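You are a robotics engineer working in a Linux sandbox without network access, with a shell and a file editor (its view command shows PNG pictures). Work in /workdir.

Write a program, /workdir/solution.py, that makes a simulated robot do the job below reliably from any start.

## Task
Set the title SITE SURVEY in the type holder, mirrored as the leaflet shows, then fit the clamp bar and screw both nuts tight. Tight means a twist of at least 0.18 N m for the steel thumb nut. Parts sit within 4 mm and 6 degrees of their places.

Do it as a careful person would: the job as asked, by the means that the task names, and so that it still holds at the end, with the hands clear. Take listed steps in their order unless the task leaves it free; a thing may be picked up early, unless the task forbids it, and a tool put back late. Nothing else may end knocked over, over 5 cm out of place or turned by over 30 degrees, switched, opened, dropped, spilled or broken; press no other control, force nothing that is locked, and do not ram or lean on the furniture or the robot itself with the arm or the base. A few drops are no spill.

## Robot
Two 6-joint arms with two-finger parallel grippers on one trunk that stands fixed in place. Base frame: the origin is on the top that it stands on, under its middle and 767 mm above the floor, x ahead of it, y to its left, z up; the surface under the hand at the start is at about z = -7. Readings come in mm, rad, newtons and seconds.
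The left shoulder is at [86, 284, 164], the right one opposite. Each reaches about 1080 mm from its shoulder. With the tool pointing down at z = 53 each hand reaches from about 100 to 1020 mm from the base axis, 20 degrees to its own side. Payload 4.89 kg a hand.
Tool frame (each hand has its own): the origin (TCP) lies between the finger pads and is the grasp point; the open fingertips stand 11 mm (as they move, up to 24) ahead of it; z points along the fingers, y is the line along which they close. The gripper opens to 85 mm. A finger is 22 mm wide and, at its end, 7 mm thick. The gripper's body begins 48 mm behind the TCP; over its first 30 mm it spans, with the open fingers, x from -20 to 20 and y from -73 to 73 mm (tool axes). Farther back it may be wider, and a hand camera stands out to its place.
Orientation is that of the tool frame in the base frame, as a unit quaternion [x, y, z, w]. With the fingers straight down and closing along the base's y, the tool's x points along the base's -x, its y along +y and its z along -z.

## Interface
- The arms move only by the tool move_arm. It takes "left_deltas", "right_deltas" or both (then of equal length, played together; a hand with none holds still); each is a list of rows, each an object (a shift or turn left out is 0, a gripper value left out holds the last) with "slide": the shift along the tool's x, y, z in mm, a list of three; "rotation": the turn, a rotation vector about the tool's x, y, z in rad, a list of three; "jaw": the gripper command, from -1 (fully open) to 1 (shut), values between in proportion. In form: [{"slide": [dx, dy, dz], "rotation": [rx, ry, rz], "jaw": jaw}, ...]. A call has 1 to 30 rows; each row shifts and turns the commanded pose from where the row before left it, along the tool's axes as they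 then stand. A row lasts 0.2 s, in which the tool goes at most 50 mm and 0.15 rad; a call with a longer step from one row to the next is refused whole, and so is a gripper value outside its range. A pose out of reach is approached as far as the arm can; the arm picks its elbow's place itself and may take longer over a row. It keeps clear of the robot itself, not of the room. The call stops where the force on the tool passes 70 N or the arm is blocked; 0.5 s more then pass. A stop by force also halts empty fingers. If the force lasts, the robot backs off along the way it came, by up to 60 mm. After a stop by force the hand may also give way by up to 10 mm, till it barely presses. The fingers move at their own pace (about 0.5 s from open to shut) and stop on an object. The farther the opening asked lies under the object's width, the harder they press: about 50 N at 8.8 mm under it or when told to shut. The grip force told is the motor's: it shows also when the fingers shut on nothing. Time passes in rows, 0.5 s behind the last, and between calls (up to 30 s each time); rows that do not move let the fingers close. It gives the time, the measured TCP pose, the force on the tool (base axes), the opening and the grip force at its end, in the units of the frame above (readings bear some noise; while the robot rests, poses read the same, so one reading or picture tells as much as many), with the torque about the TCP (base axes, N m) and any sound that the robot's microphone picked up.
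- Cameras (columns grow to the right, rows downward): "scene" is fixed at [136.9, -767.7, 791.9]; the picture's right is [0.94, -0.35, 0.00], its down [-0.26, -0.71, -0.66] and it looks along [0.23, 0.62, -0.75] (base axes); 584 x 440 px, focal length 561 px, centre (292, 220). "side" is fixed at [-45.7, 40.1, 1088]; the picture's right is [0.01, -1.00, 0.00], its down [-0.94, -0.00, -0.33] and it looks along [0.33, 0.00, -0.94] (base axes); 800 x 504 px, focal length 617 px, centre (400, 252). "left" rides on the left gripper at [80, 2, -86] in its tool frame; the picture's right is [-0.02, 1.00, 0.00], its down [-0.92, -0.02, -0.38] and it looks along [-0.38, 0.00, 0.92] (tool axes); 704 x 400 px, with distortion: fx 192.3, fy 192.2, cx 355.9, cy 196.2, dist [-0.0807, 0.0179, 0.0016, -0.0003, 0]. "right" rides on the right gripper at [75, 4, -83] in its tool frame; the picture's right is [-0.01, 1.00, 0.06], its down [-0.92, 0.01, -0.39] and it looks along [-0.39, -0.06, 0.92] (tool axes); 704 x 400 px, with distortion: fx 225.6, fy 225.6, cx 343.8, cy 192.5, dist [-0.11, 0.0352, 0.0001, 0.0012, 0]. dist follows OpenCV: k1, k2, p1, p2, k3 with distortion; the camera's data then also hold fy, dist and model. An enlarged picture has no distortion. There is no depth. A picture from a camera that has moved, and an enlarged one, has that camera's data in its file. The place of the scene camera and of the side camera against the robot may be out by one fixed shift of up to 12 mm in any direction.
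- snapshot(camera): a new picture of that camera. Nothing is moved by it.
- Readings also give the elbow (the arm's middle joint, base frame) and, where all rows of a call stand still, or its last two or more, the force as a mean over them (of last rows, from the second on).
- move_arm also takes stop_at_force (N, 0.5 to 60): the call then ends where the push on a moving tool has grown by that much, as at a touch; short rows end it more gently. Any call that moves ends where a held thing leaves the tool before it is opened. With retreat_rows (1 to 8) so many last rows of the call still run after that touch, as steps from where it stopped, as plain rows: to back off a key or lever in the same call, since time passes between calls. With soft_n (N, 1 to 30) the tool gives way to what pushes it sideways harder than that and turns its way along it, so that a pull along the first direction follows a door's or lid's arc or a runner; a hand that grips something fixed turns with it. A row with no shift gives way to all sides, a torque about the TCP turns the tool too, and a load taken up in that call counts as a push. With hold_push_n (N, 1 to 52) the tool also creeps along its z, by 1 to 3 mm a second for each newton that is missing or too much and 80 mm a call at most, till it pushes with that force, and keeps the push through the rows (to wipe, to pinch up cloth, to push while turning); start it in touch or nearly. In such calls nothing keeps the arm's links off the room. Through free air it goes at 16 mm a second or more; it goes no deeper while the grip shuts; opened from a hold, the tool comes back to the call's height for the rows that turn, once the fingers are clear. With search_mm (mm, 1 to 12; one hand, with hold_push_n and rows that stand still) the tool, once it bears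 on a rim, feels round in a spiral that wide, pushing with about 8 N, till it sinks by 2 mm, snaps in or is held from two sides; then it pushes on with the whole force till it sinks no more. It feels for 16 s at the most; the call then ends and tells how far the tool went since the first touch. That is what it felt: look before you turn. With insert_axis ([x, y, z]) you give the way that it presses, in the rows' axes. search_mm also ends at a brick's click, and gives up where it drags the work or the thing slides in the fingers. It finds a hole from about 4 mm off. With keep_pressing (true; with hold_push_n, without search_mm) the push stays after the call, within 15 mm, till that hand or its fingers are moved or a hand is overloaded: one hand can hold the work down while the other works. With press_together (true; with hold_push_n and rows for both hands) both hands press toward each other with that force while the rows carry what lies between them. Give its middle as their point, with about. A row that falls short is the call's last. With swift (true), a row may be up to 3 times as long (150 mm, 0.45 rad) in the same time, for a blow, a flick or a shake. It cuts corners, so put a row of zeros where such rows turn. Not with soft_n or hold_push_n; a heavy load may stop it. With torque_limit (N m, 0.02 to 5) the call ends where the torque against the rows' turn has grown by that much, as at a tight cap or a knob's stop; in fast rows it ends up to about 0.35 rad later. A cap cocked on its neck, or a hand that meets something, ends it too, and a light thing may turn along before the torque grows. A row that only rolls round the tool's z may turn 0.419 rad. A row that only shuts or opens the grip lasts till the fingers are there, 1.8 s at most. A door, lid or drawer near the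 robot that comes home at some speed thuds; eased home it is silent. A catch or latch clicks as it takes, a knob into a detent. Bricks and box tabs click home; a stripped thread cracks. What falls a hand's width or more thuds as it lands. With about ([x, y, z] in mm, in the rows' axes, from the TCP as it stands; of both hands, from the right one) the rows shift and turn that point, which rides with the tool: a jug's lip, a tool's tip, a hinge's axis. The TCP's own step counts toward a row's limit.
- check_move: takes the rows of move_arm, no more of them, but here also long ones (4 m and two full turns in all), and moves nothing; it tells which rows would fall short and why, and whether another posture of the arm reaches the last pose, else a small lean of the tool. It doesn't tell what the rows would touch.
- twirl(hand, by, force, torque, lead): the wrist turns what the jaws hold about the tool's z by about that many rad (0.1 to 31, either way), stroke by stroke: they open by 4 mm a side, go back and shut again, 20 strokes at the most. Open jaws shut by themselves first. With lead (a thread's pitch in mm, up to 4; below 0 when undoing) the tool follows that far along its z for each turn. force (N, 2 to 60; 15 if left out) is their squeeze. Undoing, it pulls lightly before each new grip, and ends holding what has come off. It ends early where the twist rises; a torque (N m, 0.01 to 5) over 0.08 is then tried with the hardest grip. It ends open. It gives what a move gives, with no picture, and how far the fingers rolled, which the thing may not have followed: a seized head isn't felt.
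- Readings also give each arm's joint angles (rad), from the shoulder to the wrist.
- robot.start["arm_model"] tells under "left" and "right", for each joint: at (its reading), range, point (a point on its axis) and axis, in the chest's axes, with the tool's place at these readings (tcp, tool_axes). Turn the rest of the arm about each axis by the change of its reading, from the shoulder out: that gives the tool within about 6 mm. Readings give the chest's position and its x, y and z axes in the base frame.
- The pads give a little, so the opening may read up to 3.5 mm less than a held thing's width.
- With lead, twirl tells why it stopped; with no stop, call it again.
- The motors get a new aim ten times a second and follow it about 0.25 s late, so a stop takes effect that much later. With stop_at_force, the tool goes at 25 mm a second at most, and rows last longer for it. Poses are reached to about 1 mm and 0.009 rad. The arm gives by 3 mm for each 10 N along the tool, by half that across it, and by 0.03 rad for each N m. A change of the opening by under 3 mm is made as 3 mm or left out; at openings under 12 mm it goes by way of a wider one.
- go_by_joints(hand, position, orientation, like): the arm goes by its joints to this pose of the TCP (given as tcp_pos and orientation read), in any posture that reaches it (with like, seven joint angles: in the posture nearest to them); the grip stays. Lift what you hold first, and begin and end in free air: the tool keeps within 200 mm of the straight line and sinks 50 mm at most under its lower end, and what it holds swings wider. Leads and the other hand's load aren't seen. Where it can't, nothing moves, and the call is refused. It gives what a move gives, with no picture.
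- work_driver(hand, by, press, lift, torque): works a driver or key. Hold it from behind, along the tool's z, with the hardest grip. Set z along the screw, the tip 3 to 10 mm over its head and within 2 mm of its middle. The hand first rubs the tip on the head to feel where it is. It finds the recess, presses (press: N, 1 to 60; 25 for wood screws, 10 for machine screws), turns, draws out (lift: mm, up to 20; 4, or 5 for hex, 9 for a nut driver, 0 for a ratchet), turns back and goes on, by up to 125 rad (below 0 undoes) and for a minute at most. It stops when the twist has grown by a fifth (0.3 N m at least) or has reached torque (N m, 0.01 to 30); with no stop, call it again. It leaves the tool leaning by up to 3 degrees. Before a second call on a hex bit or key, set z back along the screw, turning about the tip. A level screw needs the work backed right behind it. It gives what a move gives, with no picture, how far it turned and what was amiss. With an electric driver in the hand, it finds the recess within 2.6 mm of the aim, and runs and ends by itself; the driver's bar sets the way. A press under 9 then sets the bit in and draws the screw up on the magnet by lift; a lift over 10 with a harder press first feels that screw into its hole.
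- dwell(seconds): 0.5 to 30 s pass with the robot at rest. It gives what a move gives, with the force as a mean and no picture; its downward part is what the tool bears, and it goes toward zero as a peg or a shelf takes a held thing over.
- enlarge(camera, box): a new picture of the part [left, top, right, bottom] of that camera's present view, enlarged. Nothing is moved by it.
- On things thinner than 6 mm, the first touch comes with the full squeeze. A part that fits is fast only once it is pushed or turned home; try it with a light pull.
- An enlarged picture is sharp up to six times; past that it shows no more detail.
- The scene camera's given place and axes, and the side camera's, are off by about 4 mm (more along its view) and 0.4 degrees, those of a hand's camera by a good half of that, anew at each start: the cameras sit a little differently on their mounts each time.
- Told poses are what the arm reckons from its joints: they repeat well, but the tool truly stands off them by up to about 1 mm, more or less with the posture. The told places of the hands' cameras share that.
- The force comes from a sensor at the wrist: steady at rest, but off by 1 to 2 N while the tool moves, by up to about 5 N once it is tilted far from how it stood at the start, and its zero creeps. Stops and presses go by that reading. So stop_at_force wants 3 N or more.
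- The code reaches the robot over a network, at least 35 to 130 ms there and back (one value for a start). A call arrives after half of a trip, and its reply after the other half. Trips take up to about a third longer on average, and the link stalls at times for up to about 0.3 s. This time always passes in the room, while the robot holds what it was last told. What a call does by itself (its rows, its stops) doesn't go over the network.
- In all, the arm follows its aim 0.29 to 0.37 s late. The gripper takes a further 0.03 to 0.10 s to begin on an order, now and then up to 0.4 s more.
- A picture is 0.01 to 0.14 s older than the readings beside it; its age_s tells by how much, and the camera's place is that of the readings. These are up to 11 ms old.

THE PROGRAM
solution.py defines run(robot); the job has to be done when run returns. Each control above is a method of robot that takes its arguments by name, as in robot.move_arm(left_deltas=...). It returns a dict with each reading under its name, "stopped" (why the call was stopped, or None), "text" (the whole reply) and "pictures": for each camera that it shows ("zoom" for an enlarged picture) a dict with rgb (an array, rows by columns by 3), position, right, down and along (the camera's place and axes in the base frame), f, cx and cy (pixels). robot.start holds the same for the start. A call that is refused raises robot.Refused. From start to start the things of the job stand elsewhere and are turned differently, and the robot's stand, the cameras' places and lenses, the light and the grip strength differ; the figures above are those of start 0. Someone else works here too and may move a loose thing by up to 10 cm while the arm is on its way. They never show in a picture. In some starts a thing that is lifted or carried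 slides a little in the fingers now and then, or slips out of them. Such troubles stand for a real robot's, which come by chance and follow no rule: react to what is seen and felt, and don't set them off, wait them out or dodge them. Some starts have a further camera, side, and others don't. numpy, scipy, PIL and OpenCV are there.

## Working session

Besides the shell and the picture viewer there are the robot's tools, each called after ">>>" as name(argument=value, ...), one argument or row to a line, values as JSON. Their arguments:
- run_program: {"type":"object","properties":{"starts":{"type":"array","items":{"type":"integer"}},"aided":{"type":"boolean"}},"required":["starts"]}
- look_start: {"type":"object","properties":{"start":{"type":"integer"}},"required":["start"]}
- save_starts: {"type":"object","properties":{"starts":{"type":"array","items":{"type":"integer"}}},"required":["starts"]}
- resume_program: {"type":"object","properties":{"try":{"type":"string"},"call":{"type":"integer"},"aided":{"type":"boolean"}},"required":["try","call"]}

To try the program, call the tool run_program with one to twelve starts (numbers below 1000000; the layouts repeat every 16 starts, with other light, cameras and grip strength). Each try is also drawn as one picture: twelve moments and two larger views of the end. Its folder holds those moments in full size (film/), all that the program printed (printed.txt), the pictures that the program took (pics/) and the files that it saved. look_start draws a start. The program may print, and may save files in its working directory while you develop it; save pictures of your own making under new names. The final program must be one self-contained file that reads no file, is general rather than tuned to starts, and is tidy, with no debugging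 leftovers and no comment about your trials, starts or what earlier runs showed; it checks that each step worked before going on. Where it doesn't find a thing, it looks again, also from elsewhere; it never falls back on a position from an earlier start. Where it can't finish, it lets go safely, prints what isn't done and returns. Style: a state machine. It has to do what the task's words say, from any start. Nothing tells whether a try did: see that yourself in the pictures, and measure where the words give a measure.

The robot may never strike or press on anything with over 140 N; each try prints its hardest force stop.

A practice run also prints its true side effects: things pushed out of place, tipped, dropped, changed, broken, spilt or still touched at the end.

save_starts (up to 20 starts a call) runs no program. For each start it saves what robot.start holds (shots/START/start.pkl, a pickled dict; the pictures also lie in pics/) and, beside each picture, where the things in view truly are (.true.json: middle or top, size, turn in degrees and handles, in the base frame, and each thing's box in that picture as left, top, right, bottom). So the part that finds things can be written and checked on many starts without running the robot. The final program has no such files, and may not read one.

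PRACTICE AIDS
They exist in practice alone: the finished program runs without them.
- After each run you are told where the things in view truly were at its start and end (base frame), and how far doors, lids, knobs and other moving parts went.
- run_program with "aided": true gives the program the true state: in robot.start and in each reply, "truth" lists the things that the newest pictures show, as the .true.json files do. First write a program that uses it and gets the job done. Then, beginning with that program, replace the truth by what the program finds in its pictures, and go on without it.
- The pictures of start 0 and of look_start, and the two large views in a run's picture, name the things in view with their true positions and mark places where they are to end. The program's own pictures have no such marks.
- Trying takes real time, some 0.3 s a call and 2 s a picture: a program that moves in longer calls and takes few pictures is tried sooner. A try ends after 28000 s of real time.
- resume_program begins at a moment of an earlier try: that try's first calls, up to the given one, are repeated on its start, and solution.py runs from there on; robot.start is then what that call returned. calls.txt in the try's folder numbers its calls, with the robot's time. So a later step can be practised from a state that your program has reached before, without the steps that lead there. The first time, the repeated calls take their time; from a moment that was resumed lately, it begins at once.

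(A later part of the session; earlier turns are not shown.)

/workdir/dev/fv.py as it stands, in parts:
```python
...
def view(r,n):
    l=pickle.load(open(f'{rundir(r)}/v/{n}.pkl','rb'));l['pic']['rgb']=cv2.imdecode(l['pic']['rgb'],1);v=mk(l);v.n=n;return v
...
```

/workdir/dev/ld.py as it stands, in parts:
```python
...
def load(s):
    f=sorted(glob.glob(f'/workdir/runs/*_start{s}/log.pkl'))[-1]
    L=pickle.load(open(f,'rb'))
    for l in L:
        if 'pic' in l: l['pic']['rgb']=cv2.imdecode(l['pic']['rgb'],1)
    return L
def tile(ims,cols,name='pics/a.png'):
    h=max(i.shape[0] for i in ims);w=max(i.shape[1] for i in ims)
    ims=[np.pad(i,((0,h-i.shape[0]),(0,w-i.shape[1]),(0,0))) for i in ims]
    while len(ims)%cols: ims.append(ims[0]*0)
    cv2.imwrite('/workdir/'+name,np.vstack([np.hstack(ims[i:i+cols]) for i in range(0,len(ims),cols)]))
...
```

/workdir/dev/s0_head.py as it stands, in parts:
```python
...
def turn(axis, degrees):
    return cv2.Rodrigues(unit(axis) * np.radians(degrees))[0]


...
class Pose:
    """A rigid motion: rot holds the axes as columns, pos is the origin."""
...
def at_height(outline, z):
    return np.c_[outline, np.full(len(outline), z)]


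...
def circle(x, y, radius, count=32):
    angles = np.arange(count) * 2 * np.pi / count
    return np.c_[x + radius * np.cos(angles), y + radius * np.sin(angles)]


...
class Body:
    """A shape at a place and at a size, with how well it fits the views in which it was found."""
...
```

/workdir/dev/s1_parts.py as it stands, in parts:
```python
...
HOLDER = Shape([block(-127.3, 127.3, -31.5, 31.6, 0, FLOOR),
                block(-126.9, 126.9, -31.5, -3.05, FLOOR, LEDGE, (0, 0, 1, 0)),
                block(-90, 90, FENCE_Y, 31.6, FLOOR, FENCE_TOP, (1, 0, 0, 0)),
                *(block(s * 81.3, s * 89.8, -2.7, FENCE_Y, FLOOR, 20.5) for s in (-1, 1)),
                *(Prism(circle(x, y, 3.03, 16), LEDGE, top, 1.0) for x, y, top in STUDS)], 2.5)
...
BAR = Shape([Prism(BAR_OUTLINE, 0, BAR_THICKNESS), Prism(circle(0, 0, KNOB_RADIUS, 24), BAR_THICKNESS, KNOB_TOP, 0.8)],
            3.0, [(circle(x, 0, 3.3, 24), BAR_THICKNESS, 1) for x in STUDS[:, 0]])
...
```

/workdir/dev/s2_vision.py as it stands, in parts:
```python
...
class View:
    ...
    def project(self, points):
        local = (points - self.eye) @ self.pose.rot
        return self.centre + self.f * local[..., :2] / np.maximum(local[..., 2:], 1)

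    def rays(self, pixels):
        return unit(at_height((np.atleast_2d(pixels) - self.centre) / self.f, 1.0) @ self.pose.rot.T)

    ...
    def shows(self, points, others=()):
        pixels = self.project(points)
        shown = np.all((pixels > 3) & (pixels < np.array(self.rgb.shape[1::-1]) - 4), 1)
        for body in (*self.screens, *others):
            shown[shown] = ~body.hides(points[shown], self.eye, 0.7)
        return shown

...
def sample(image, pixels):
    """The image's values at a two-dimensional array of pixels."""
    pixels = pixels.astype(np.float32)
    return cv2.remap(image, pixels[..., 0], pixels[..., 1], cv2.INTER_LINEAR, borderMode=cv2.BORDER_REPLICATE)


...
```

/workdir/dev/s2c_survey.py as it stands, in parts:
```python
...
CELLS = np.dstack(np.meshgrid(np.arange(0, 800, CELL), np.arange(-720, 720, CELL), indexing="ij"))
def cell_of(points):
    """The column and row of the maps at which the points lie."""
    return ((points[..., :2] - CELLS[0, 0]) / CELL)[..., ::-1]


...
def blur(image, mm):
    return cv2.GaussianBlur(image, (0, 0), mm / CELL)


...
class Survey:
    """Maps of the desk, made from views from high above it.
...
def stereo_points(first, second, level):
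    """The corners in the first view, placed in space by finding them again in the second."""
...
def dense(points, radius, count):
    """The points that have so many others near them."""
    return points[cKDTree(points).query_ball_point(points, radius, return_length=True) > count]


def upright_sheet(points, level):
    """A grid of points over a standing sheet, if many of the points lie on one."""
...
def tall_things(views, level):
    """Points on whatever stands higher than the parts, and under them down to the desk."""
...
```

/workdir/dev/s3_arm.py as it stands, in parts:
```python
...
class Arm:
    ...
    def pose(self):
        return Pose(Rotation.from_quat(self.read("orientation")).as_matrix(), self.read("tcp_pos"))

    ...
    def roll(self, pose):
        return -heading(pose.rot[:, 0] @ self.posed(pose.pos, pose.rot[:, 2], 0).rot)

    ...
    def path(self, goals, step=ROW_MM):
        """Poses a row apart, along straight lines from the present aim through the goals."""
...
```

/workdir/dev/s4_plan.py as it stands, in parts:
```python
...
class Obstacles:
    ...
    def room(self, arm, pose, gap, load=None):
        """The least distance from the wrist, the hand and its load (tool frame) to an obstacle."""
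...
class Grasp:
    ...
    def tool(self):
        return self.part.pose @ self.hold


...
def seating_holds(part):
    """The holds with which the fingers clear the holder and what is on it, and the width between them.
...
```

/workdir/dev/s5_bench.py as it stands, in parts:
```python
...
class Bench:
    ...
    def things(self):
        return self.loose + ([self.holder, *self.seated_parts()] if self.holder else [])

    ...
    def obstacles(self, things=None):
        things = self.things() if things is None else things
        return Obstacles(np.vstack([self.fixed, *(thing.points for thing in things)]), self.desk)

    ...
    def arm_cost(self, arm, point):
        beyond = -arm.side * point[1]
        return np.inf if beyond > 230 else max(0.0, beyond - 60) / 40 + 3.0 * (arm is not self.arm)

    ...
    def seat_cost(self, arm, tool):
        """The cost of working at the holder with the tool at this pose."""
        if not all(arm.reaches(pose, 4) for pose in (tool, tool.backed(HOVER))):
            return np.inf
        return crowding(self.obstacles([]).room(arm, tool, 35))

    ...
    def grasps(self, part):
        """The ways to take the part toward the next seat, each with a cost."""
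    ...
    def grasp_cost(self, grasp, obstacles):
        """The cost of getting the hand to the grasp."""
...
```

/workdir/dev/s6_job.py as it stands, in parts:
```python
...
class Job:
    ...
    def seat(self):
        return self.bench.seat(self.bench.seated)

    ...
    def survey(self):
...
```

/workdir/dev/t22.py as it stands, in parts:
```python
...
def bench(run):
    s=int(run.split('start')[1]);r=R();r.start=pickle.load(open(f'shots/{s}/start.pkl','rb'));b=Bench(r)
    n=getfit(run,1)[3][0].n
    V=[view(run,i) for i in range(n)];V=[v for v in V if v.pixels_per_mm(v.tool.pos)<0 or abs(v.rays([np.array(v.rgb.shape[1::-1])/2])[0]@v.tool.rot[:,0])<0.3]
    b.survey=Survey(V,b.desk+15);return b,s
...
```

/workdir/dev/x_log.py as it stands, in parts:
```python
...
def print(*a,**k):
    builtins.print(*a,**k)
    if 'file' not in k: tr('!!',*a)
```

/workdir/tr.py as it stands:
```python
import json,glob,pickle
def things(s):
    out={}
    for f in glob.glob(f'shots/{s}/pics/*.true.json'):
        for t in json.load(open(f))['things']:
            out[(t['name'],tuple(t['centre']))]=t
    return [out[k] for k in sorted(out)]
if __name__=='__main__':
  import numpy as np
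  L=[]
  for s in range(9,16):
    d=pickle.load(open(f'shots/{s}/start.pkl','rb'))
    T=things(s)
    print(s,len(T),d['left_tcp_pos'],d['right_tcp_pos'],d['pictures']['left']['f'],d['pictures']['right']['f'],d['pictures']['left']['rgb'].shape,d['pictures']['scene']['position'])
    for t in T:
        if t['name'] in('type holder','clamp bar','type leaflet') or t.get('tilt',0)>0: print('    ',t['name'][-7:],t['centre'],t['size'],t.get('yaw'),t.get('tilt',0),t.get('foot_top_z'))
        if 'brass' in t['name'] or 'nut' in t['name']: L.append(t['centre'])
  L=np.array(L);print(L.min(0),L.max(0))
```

```bash
cd /workdir/dev; cat > t26.py <<'E'
from t22 import *
run='019_start7'
b,s=bench(run);T=things(s)
h=[t for t in T if 'holder' in t['name']][0];sc=h['size'][0]/256;b.desk=h['foot_top_z'][0];b.scale=sc
b.holder=Body('holder',HOLDER,Pose(turn(Z,h['yaw']),[*h['centre'][:2],b.desk]),sc);b.seated=11
P=tall_things(b.survey.views,b.survey.level);print(len(P),h['centre'],h['yaw'])
print(P[np.linalg.norm(P[:,:2]-h['centre'][:2],axis=1)<200].shape)
b.fixed=np.vstack([b.fixed,P])
bar=Body('bar',BAR,Pose(turn(Z,180),(240,-100,b.desk)),sc)
holds,w=seating_holds(bar);seat=b.seat(11)
for arm in b.arms:
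  for hold in holds:
    t=seat.pose@hold
    print(arm.name,b.seat_cost(arm,t),arm.roll(t),b.obstacles([]).room(arm,t,35))
b.loose=[bar]
ob=b.obstacles([t for t in b.things() if t is not bar])
for c,g in b.grasps(bar):
    if g.rest is None: print(c,g.arm.name,g.arm.roll(g.tool),b.grasp_cost(g,ob),b.arm_cost(g.arm,bar.middle))
E
python3 t26.py; grep -n "grasp 'bar" /workdir/runs/019_start7/trace.txt | cut -c1-220 | head -5; grep -n "track.*holder" /workdir/runs/019_start7/trace.txt | tail -3 | cut -c1-200; grep -i "holder" /workdir/runs/019_start7/*.txt | grep -v trace | head -5 | cut -c1-300
```

```text
1090 [360.0, 3.0, 8.0] -11.0
(2, 3)
left 0.01930454136227709 -60.09125965567363 25.0
left 0.01930454136227709 119.90874034432636 25.0
right 0.01930454136227709 -139.36240945757245 25.0
right 0.01930454136227709 40.637590542427546 25.0
0.0 left 146.71421316471256 0.01930454136227709 1.0
1.0 left 146.71421316471256 0.01930454136227709 1.0
0.0 left -33.05084879003387 0.01930454136227709 1.0
1.0 left -33.05084879003387 0.01930454136227709 1.0
0.0 left -33.285786835287446 0.01930454136227709 1.0
1.0 left -33.285786835287446 0.01930454136227709 1.0
0.0 left 146.94915120996612 0.01930454136227709 1.0
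1.0 left 146.94915120996612 0.01930454136227709 1.0
0.0 right 50.52286223379982 0.01930454136227709 3.0
1.0 right 50.52286223379982 0.01930454136227709 3.0
0.0 right -128.95750682726754 0.01930454136227709 3.0
1.0 right -128.95750682726754 0.01930454136227709 3.0
0.0 right -129.4771377662002 0.01930454136227709 3.0
1.0 right -129.4771377662002 0.01930454136227709 3.0
0.0 right 51.042493172732456 0.01930454136227709 3.0
1.0 right 51.042493172732456 0.01930454136227709 3.0
509: 672.8   grasp 'bar' at [ 403.  -366.    16.8] yaw 129.7 up [-0.05 -0.04  1.  ] sc 1.030 score 0.94 right rest [0. 0. 1.] lean 3 roll 53 play 14 room 25.00 rough 0.00
535: 705.9   grasp 'bar' at [ 240.6 -100.6    3.8] yaw 179.8 up [ 0.   -0.02  1.  ] sc 1.030 score 0.96 right rest [0. 0. 1.] lean 1 roll 51 play 14 room 25.00 rough 0.00
560: 751.0   grasp 'bar' at [240.4 -99.7   3.4] yaw 180.0 up [ 0.   -0.01  1.  ] sc 1.030 score 0.98 right rest [0. 0. 1.] lean 0 roll 51 play 14 room 25.00 rough 0.00
585: 801.4   grasp 'bar' at [240.3 -99.8   3.5] yaw 179.9 up [-0.  0.  1.] sc 1.030 score 0.98 right rest [0. 0. 1.] lean 0 roll 51 play 14 room 25.00 rough 0.00
610: 854.1   grasp 'bar' at [239.8 -99.9   3.6] yaw 180.0 up [0.   0.01 1.  ] sc 1.030 score 0.94 right rest [0. 0. 1.] lean 0 roll 51 play 14 room 25.00 rough 0.00
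458: 614.6   track #110 [149] 'holder' 0.81 [ 0.29  0.26  0.    0.   -0.   -0.11]
493: 663.0   track #115 [182] 'holder' 0.78 [-0.4  -1.13 -0.    0.   -0.   -0.18]
505: 672.8   track #118 [184] 'holder' 0.83 [ 0.28 -0.44  0.    0.   -0.   -0.02]
```

```bash
cd /workdir/dev; grep -n "SURVEY\|!!" /workdir/runs/019_start7/trace.txt | cut -c1-200 | head -20; sed -n 528,560p /workdir/runs/019_start7/trace.txt | cut -c1-210
```

```text
4:   5.3 SURVEY 0 call 2 cpu 0
461: 614.6 SURVEY 10 call 512 cpu 104
862:1401.8 !! Not in place: clamp bar, thumb nut, thumb nut
 699.8     mv r 11 [ 149.4 -101.    67.8] err [0.07 0.31 1.26 0.24 0.1  0.03] F [ 0.3  0.5 -0.1]
 701.6     mv r 5 [ 331.1 -100.5   68.7] err [ 0.47 -0.11  0.36 -0.11 -0.34 -0.22] F [-0.7  0.2  0.1]
 705.9     mv r 17 [ 329.9 -100.5   68.7] err [-0.13  0.73  0.36 -0.    0.32 -0.1 ] F [-0.1  0.2  0. ]
 705.9    locate #122 [190, 191, 192, 193] 'bar' at [ 240.6 -100.6    3.8] yaw 179.8 up [ 0.   -0.02  1.  ] sc 1.030 score 0.88 [-0.58 -0.2  -0.24 -1.07 -0.04 -0.25]
 705.9    locate #123 [190, 191, 192, 193] 'bar' at [ 240.6 -100.6    3.8] yaw 179.8 up [ 0.   -0.02  1.  ] sc 1.030 score 0.87 [ 0.   -0.   -0.   -0.04 -0.    0.  ]
 705.9 CHOOSE 11 call 625 cpu 130
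 705.9 PICK 11 call 625 cpu 130
 705.9   grasp 'bar' at [ 240.6 -100.6    3.8] yaw 179.8 up [ 0.   -0.02  1.  ] sc 1.030 score 0.96 right rest [0. 0. 1.] lean 1 roll 51 play 14 room 25.00 rough 0.00
 726.0     mv r 2 [ 240.6 -101.3   74. ] err [-0.05  0.04  0.25  0.12 -0.01 -0.07] F [0.5 0.  0.4]
 726.0   track #124 [194, 195] 'bar' 0.93 [ 0.08  0.2  -0.    0.    0.    0.24]
 727.1     mv r 1 [ 240.5 -101.5   54.5] err [ 0.14  0.03 -0.26 -0.13  0.07  0.1 ] F [-0.5  0.7  0.3]
 729.0     mv r 6 [ 240.1 -100.7   28.9] err [-0.41  0.42  0.35 -0.13  0.07  0.1 ] F [-0.6  0.   0.3]
 730.2     grip 1.39 13.20
 731.5     mv r 3 [ 239.5 -101.1   74. ] err [ 0.3  0.6 -0.  -0.   0.   0. ] F [ 0.1  0.3 -2.6] off [ -97.84 -109.47   30.98]
 731.5 PUT_DOWN 11 call 633 cpu 130
 733.4     mv r 1 [ 240.4 -100.2   73.8] err [ 0.72 -0.82 -0.4   0.05 -0.05  0.06] F [-0.1 -0.2 -1.8] off [ -96.96 -109.03   30.78]
 733.4    refit #125 [196, 197] 'bar' 0.96 [ 0.81 -0.25 -0.24  0.77 -0.04 -0.02]
 733.4   load firm True [-0.1  0.3 25.4] tilt 0.71
 735.4     mv r 6 [240.  -99.9  44.9] err [-0.31  0.36 -0.26  0.25 -0.01  0.08] F [ 0.3 -0.5 -1.6] off [ -98.19 -108.25    1.64]
 739.0   call 639 move_arm stopped in row 15 (right hand): the force on the tool changed by as much as was asked; the commanded pose now lies on the row's line, as far along as the tool got
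 739.0   touch True [-0.16  0.41 10.66] [ 0.3  0.1 -1.3]
 740.3     grip 22.39 22.50
 741.8     mv r 4 [ 240.1 -100.1   74. ] err [ 0.11  0.04  0.3   0.   -0.   -0.  ] F [-0.1  0.3 -0.5]
 741.8 RECHECK 11 call 641 cpu 131
 743.1     mv r 3 [331.2 -99.9  68.4] err [ 0.24 -0.66  0.48 -0.24 -0.25  0.03] F [-0.3  0.5  0. ]
 746.1     mv r 11 [331.2 -99.7  68.3] err [-0.66 -0.04  0.58  0.11  0.    0.02] F [ 0.5  0.4 -0.2]
 747.9     mv r 5 [ 148.7 -100.2   68.4] err [ 0.46 -0.86  0.48 -0.02 -0.23  0.08] F [-0.1  0.4 -0.2]
 751.0     mv r 11 [ 149.  -100.    68.4] err [-0.62 -0.19  0.48  0.17  0.15 -0.08] F [ 0.   0.6 -0.1]
 751.0    locate #126 [198, 199, 200, 201] 'bar' at [240.4 -99.7   3.4] yaw 180.0 up [ 0.   -0.01  1.  ] sc 1.030 score 0.91 [-0.53  0.08 -0.46 -0.47 -0.01  0.04]
 751.0    locate #127 [198, 199, 200, 201] 'bar' at [240.4 -99.7   3.4] yaw 180.0 up [ 0.   -0.01  1.  ] sc 1.030 score 0.91 [-0. -0. -0. -0. -0.  0.]
 751.0 CHOOSE 11 call 653 cpu 150
 751.0 PICK 11 call 653 cpu 150
 751.0   grasp 'bar' at [240.4 -99.7   3.4] yaw 180.0 up [ 0.   -0.01  1.  ] sc 1.030 score 0.98 right rest [0. 0. 1.] lean 0 roll 51 play 14 room 25.00 rough 0.00
```

```bash
cd /workdir/dev; cat > t27.py <<'E'
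from t22 import *
run='019_start7'
V=[view(run,i) for i in range(150,180)]
V=[v for v in V if v.eye[2]>300];print(len(V))
P=tall_things(V,8)
n=P[np.linalg.norm(P[:,:2]-(360,3),axis=1)<200];print(len(P),len(n))
tops={}
for x,y,z in n: tops[(x,y)]=max(z,tops.get((x,y),0))
print(tops)
E
python3 t27.py | cut -c1-1500
```

```text
28
1138 21
{(np.float64(380.0), np.float64(-30.0)): np.float64(120.0), (np.float64(390.0), np.float64(-30.0)): np.float64(130.0)}
```

```bash
cd /workdir; cat tr.py; python3 - <<'E'
from tr import things
import os,collections
C=collections.defaultdict(list)
for s in sorted(os.listdir('shots')):
    try: T=things(int(s))
    except Exception as e: print(s,e);continue
    for t in T: C[t['name']].append((int(s),t.get('centre'),t.get('foot_top_z'),t.get('size')))
for n,v in C.items(): print(n,len(v),v[0])
E
grep -il "pot" runs/019_start4/*.txt runs/019_start5/*.txt; ls runs/019_start4 | head -20
```

```text
import json,glob,pickle
def things(s):
    out={}
    for f in glob.glob(f'shots/{s}/pics/*.true.json'):
        for t in json.load(open(f))['things']:
            out[(t['name'],tuple(t['centre']))]=t
    return [out[k] for k in sorted(out)]
if __name__=='__main__':
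  import numpy as np
  L=[]
  for s in range(9,16):
    d=pickle.load(open(f'shots/{s}/start.pkl','rb'))
    T=things(s)
    print(s,len(T),d['left_tcp_pos'],d['right_tcp_pos'],d['pictures']['left']['f'],d['pictures']['right']['f'],d['pictures']['left']['rgb'].shape,d['pictures']['scene']['position'])
    for t in T:
        if t['name'] in('type holder','clamp bar','type leaflet') or t.get('tilt',0)>0: print('    ',t['name'][-7:],t['centre'],t['size'],t.get('yaw'),t.get('tilt',0),t.get('foot_top_z'))
        if 'brass' in t['name'] or 'nut' in t['name']: L.append(t['centre'])
  L=np.array(L);print(L.min(0),L.max(0))
brass letter e 122 (0, [187.0, -419.0, 10.0], [-1.0, 21.0], [13.0, 20.0, 22.0])
brass letter i 61 (0, [301.0, -372.0, 10.0], [-1.0, 21.0], [10.0, 20.0, 22.0])
brass letter r 61 (0, [364.0, -480.0, 4.0], [-7.0, 16.0], [15.0, 20.0, 22.0])
brass letter s 122 (0, [211.0, 250.0, 4.0], [-7.0, 16.0], [12.0, 20.0, 22.0])
brass letter t 61 (0, [410.0, 184.0, 11.0], [0.0, 22.0], [14.0, 20.0, 22.0])
brass letter u 61 (0, [391.0, 289.0, 11.0], [0.0, 22.0], [16.0, 20.0, 22.0])
brass letter v 61 (0, [222.0, 313.0, 4.0], [-7.0, 16.0], [17.0, 20.0, 22.0])
brass letter y 61 (0, [373.0, 75.0, 4.0], [-7.0, 16.0], [18.0, 20.0, 22.0])
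brass space 61 (0, [402.0, -296.0, 9.0], [-1.0, 18.0], [11.0, 20.0, 19.0])
clamp bar 61 (0, [218.0, -205.0, 6.0], [-7.0, 20.0], [238.0, 22.0, 18.0])
steel thumb nut 122 (0, [210.0, -321.0, 4.0], [-1.0, 10.0], [23.0, 23.0, 11.0])
type holder 61 (0, [351.0, -40.0, 7.0], [-7.0, 21.0], [246.0, 61.0, 27.0])
type leaflet 26 (0, [628.0, -186.0, 120.0], [-7.0, 247.0], [402.0, 184.0, 254.0])
pencil 24 (10, [697.0, 431.0, 73.0], [0.0, 147.0], [172.0, 8.0, 8.0])
brass letter l 4 (11, [497.0, -173.0, 9.0], [-3.0, 21.0], [12.0, 22.0, 25.0])
punch lever 2 (25, [289.0, 809.0, 109.0], None, None)
brass letter n 1 (33, [465.0, 379.0, 12.0], [0.0, 24.0], [20.0, 21.0, 24.0])
brass letter o 4 (38, [451.0, 201.0, 16.0], [3.0, 28.0], [22.0, 22.0, 25.0])
calls.txt
film
film.png
pics
printed.txt
solution.py
trace.txt
v
```

```bash
cd /workdir/dev; cat > t28.py <<'E'
from t22 import *
def surveys(run):
    import glob
    n=len([f for f in glob.glob(f'runs/{run}/v/*.pkl') if 'fit' not in f]);out=[];cur=[]
    for i in range(n):
        l=pickle.load(open(f'runs/{run}/v/{i}.pkl','rb'))
        if l['tool'][1][2]>190:
            v=view(run,i)
            if v.eye[2]>320 and abs(v.rays([np.array(v.rgb.shape[1::-1])/2])[0]@v.tool.rot[:,0])<0.3: cur.append(v)
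        elif cur: out.append(cur);cur=[]
    return [o for o in out if len(o)>20]
def mosaic(V,level=0):
    img=np.zeros((*CELLS.shape[:2],3));W=np.zeros(CELLS.shape[:2])
    P=at_height(CELLS.reshape(-1,2),level)
    for v in V:
        sh=v.shows(P).reshape(W.shape);w=sh*np.exp(-((CELLS[...,1]-v.eye[1])/60)**2)
        c=sample(v.rgb,v.project(P.reshape(*W.shape,3)));m=w>W;img[m]=c[m];W[m]=w[m]
    return img.astype(np.uint8).copy()
if __name__=='__main__':
  ims=[]
  for run in sys.argv[1:]:
    V=surveys(run)[0];img=mosaic(V);P=tall_things(V,8)
    for p in P[P[:,2]>40]: cv2.circle(img,np.round(cell_of(p)).astype(int).tolist(),1,(255,0,0),-1)
    img=img[::-1,::-1].copy();cv2.putText(img,run,(5,390),0,.5,(0,0,255));ims.append(img)
  rows=[np.hstack(ims[i:i+2]) for i in range(0,len(ims),2)]
  cv2.imwrite('pics/a.png',np.vstack(rows)[...,::-1])
E
python3 t28.py 019_start4 019_start5 018_start13 019_start7 019_start1 019_start11
```

```text
(no output)
```

View /workdir/pics/a.png

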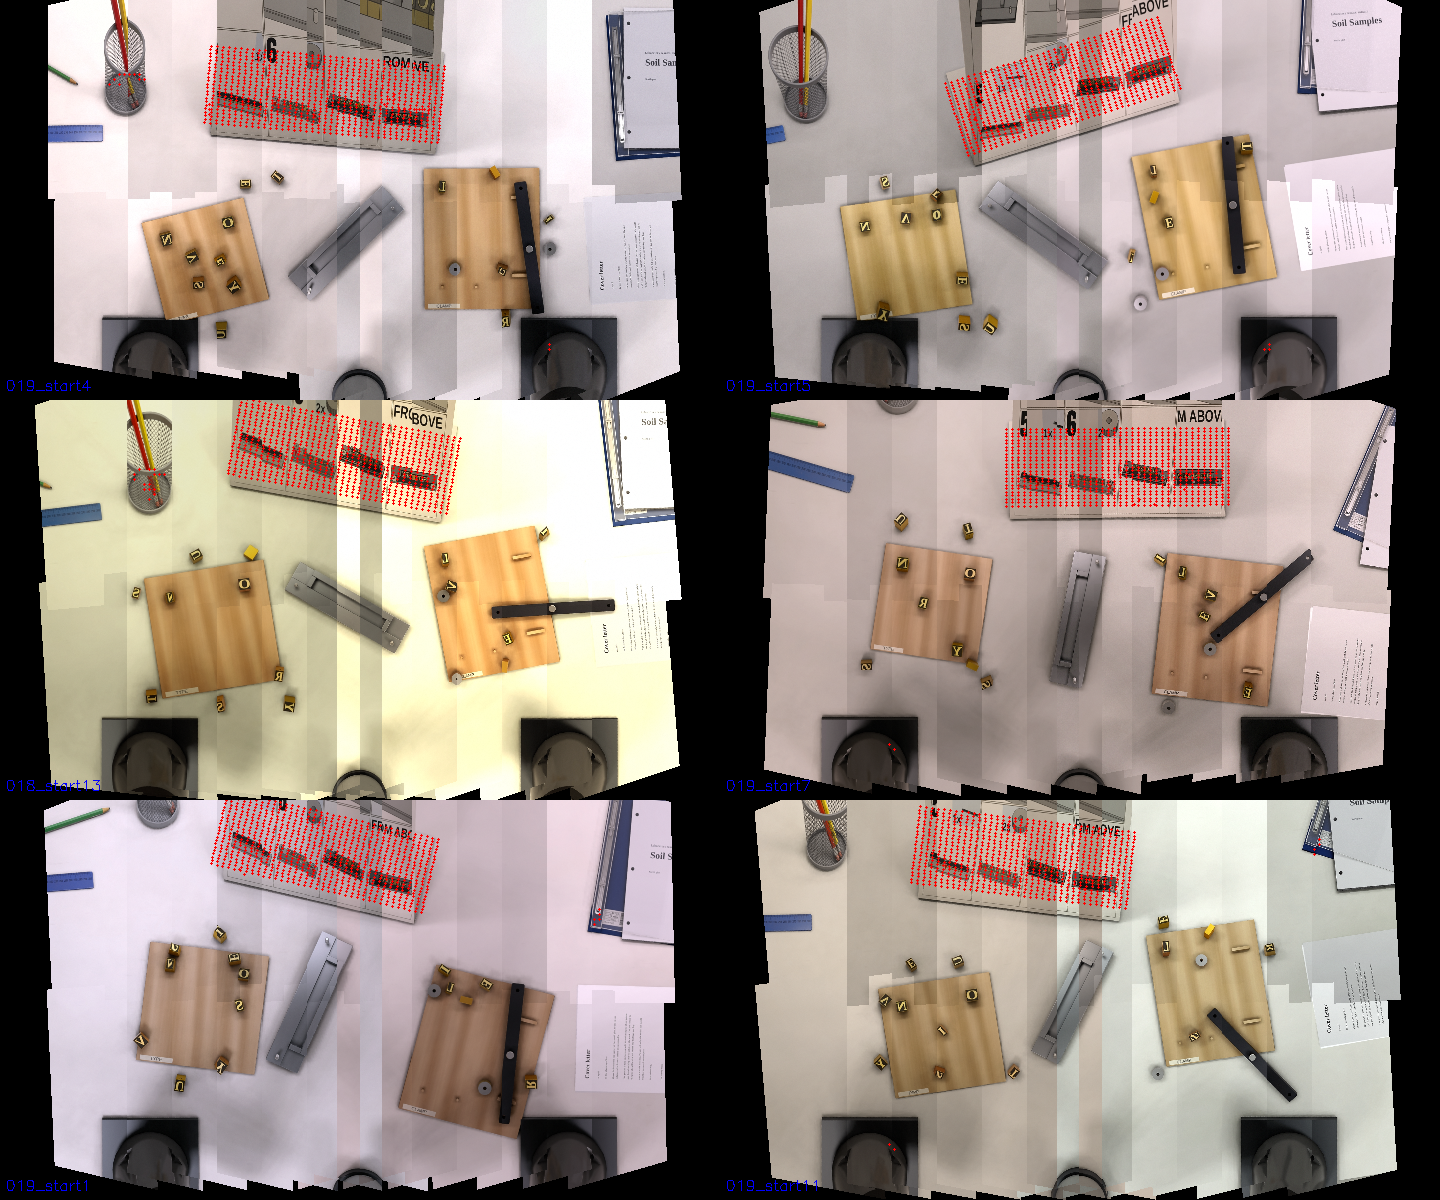

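```bash
cd /workdir/dev; cat > t29.py <<'E'
from t28 import *
import glob
ims=[]
for run in sorted(os.path.basename(r) for r in glob.glob('runs/01[6-9]_*')):
  for k,V in enumerate(surveys(run)):
    P=np.vstack([stereo_points(a,b,8) for a,b in zip(V,V[2:]) if np.linalg.norm(a.eye-b.eye)<120])
    P=dense(P[P[:,2]>46],30,5);sheet=upright_sheet(P,8)
    Q=P[cKDTree(sheet).query(P)[0]>12] if len(sheet) else P
    Q=Q[Q[:,0]>130];out=[]
    while len(Q):
        m=np.linalg.norm(Q[:,:2]-Q[0,:2],axis=1)<50;out.append((*Q[m].mean(0).round().astype(int).tolist(),int(m.sum())));Q=Q[~m]
    print(run,k,len(sheet)>0,out)
    if k==0: 
        S=Survey(V,8);pickle.dump((S.clutter,S.brass,S.weight,mosaic(V)),open(f'dev/map_{run}.pkl','wb'))
E
timeout 570 python3 t29.py
```

```text
016_start3 0 True [(634, 417, 76, 43), (590, 437, 100, 4), (655, 376, 68, 2), (561, 40, 63, 1), (659, -268, 62, 5), (661, -194, 94, 2), (577, -59, 61, 1)]
017_start12 0 True [(698, 429, 90, 10), (597, 20, 139, 1), (600, -330, 64, 1), (645, -275, 121, 2), (614, -171, 57, 1), (618, -111, 102, 1), (563, -56, 86, 1)]
017_start12 1 True [(596, -301, 84, 2), (592, -44, 114, 3), (624, -112, 99, 2)]
017_start12 2 True [(601, -316, 80, 1), (649, -276, 112, 1), (612, -210, 58, 2), (614, -56, 96, 4), (613, 24, 106, 3), (556, 3, 71, 2)]
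017_start12 3 True [(611, -290, 94, 7), (664, -262, 101, 6), (615, -260, 66, 1), (601, -117, 125, 1), (697, 430, 94, 7), (553, 63, 84, 1)]
017_start12 4 True [(592, -288, 86, 1), (607, -176, 66, 2), (627, -115, 107, 4)]
017_start12 5 True [(651, -281, 112, 1), (627, -35, 97, 1), (552, 66, 80, 1)]
017_start12 6 True [(638, -286, 111, 5), (663, -254, 99, 1), (593, -4, 149, 1), (573, 66, 49, 1)]
017_start12 7 True [(622, -303, 138, 1), (611, -187, 59, 2), (615, -110, 91, 5), (592, -49, 96, 2), (556, 18, 72, 1)]
017_start12 8 True [(611, -143, 49, 1), (553, -9, 76, 2), (622, -21, 99, 3), (590, 75, 138, 1)]
017_start13 0 True [(638, 429, 84, 38), (609, -89, 101, 2)]
017_start13 1 True [(623, 439, 81, 23), (651, 405, 72, 48)]
017_start15 0 True [(619, -272, 122, 3), (619, -216, 112, 3), (566, -159, 85, 1)]
017_start2 0 True [(631, 380, 68, 16), (568, 148, 59, 1), (575, -123, 50, 1)]
017_start26 0 True [(703, 409, 60, 2), (628, 8, 124, 1)]
017_start26 1 True [(636, -170, 106, 1), (654, 424, 54, 1)]
017_start26 2 True [(621, 112, 60, 3), (665, -1, 93, 3), (639, -138, 96, 3), (601, -89, 83, 1)]
017_start26 3 True [(602, -90, 83, 3), (632, 151, 71, 3)]
017_start26 4 True [(637, -170, 106, 1), (692, 366, 58, 10), (630, 173, 66, 4)]
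017_start26 5 True [(698, 391, 52, 7), (634, -144, 103, 4), (649, -41, 73, 3)]
017_start6 0 True [(610, 202, 123, 2), (618, 229, 112, 1), (659, 39, 102, 3), (642, -140, 77, 1)]
017_start6 1 True [(698, 367, 68, 9), (559, 196, 75, 1)]
017_start8 0 True [(612, 157, 77, 1), (583, 48, 61, 1), (659, -194, 49, 1)]
017_start9 0 True [(692, 436, 69, 45), (634, 452, 76, 3), (573, 177, 154, 2), (577, 87, 145, 3), (543, 7, 62, 17), (602, -84, 110, 2), (607, -137, 111, 1)]
018_start12 0 True [(694, 430, 97, 6), (612, 75, 122, 1), (551, 63, 86, 1), (598, 9, 141, 2), (663, -266, 93, 6), (597, -93, 84, 3)]
018_start12 1 True [(592, -270, 84, 2), (615, -202, 60, 2), (621, -115, 100, 1), (604, -31, 141, 1), (611, 72, 96, 1)]
018_start12 2 True [(621, -208, 54, 1), (597, -56, 57, 2), (562, 59, 93, 6)]
018_start12 3 True [(622, -174, 54, 3), (624, -204, 52, 1), (589, -62, 84, 3), (579, 54, 76, 1)]
018_start12 4 True [(611, -282, 85, 1), (630, -185, 52, 3), (573, 17, 76, 3)]
018_start13 0 True [(643, 412, 73, 46), (663, -147, 87, 2)]
018_start13 1 True [(628, 443, 84, 13), (650, 404, 73, 19)]
018_start26 0 True [(688, 401, 56, 5)]
018_start9 0 True [(687, 433, 85, 11), (635, 442, 85, 5), (680, 408, 75, 5), (523, 114, 78, 2), (587, 91, 121, 4), (550, 2, 56, 3), (598, -141, 96, 4), (602, -84, 111, 1)]
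018_start9 1 True [(542, -124, 78, 1), (605, -77, 103, 1), (693, 438, 67, 36), (648, 472, 84, 11), (374, 123, 66, 4)]
019_start0 0 True [(606, -335, 92, 6), (555, -253, 78, 8), (581, -299, 125, 2)]
019_start1 0 True [(655, 238, 57, 2), (564, -476, 51, 8)]
019_start1 1 True []
019_start11 0 True [(596, 57, 51, 1), (707, -474, 50, 4), (632, -16, 102, 2)]
019_start11 1 True [(734, 486, 55, 12)]
019_start12 0 True [(696, 430, 90, 7), (617, 73, 118, 1), (616, -297, 111, 4), (661, -277, 111, 2), (601, -146, 58, 1), (603, -215, 51, 1), (613, -93, 141, 1), (594, -3, 148, 1)]
019_start12 1 True [(619, -177, 64, 3), (603, -32, 142, 1)]
019_start12 2 True [(594, -293, 87, 6), (599, -155, 73, 2), (606, -73, 63, 7), (606, -117, 121, 1), (613, 30, 112, 2)]
019_start25 0 True [(699, 439, 70, 31), (556, 215, 139, 1), (540, 16, 77, 16), (578, -5, 148, 1), (597, -85, 110, 1)]
019_start25 1 True [(650, 474, 83, 2), (515, 226, 74, 8), (569, 186, 95, 4), (549, 126, 46, 1), (588, 64, 111, 2), (601, -482, 64, 3), (574, -113, 124, 4), (564, -54, 121, 9), (552, 0, 53, 2)]
019_start4 0 True [(645, 459, 72, 39), (631, 505, 73, 1), (584, 286, 83, 6), (572, 85, 142, 1), (587, -81, 106, 18), (580, -137, 115, 5)]
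019_start4 1 True [(528, -111, 69, 3), (592, -155, 119, 5), (589, -76, 105, 6), (585, -18, 122, 1), (548, 445, 72, 53), (595, 459, 46, 2), (492, 475, 85, 1), (595, 70, 109, 1)]
019_start5 0 True [(567, 218, 163, 3), (619, 54, 113, 2), (654, -111, 99, 2)]
019_start5 1 True [(536, 62, 70, 3)]
019_start7 0 True [(634, -215, 111, 2), (594, -126, 76, 3)]
019_start7 1 True [(562, -537, 54, 1), (610, -197, 127, 1), (588, -136, 62, 2), (385, -27, 96, 6), (585, -32, 70, 2)]
```

```bash
cd /workdir/dev; cat > t30.py <<'E'
from t22 import *
ims=[]
for run in sys.argv[1:]:
    c,br,w,m=pickle.load(open(f'dev/map_{run}.pkl','rb'))
    b=blur(np.float32(c),16);img=m.copy()
    for thr,col in ((.25,(0,0,255)),(.35,(0,200,0)),(.45,(255,0,0))):
        cs,_=cv2.findContours(np.uint8(b>thr),cv2.RETR_LIST,cv2.CHAIN_APPROX_NONE);cv2.drawContours(img,cs,-1,col,1)
    img=img[::-1,::-1].copy();cv2.putText(img,run,(5,390),0,.5,(0,0,255));ims.append(img)
rows=[np.hstack(ims[i:i+2]) for i in range(0,len(ims),2)]
cv2.imwrite('pics/a.png',np.vstack(rows)[...,::-1])
E
python3 t30.py 019_start4 019_start5 017_start2 019_start25 017_start26 019_start11
```

```text
(no output)
```

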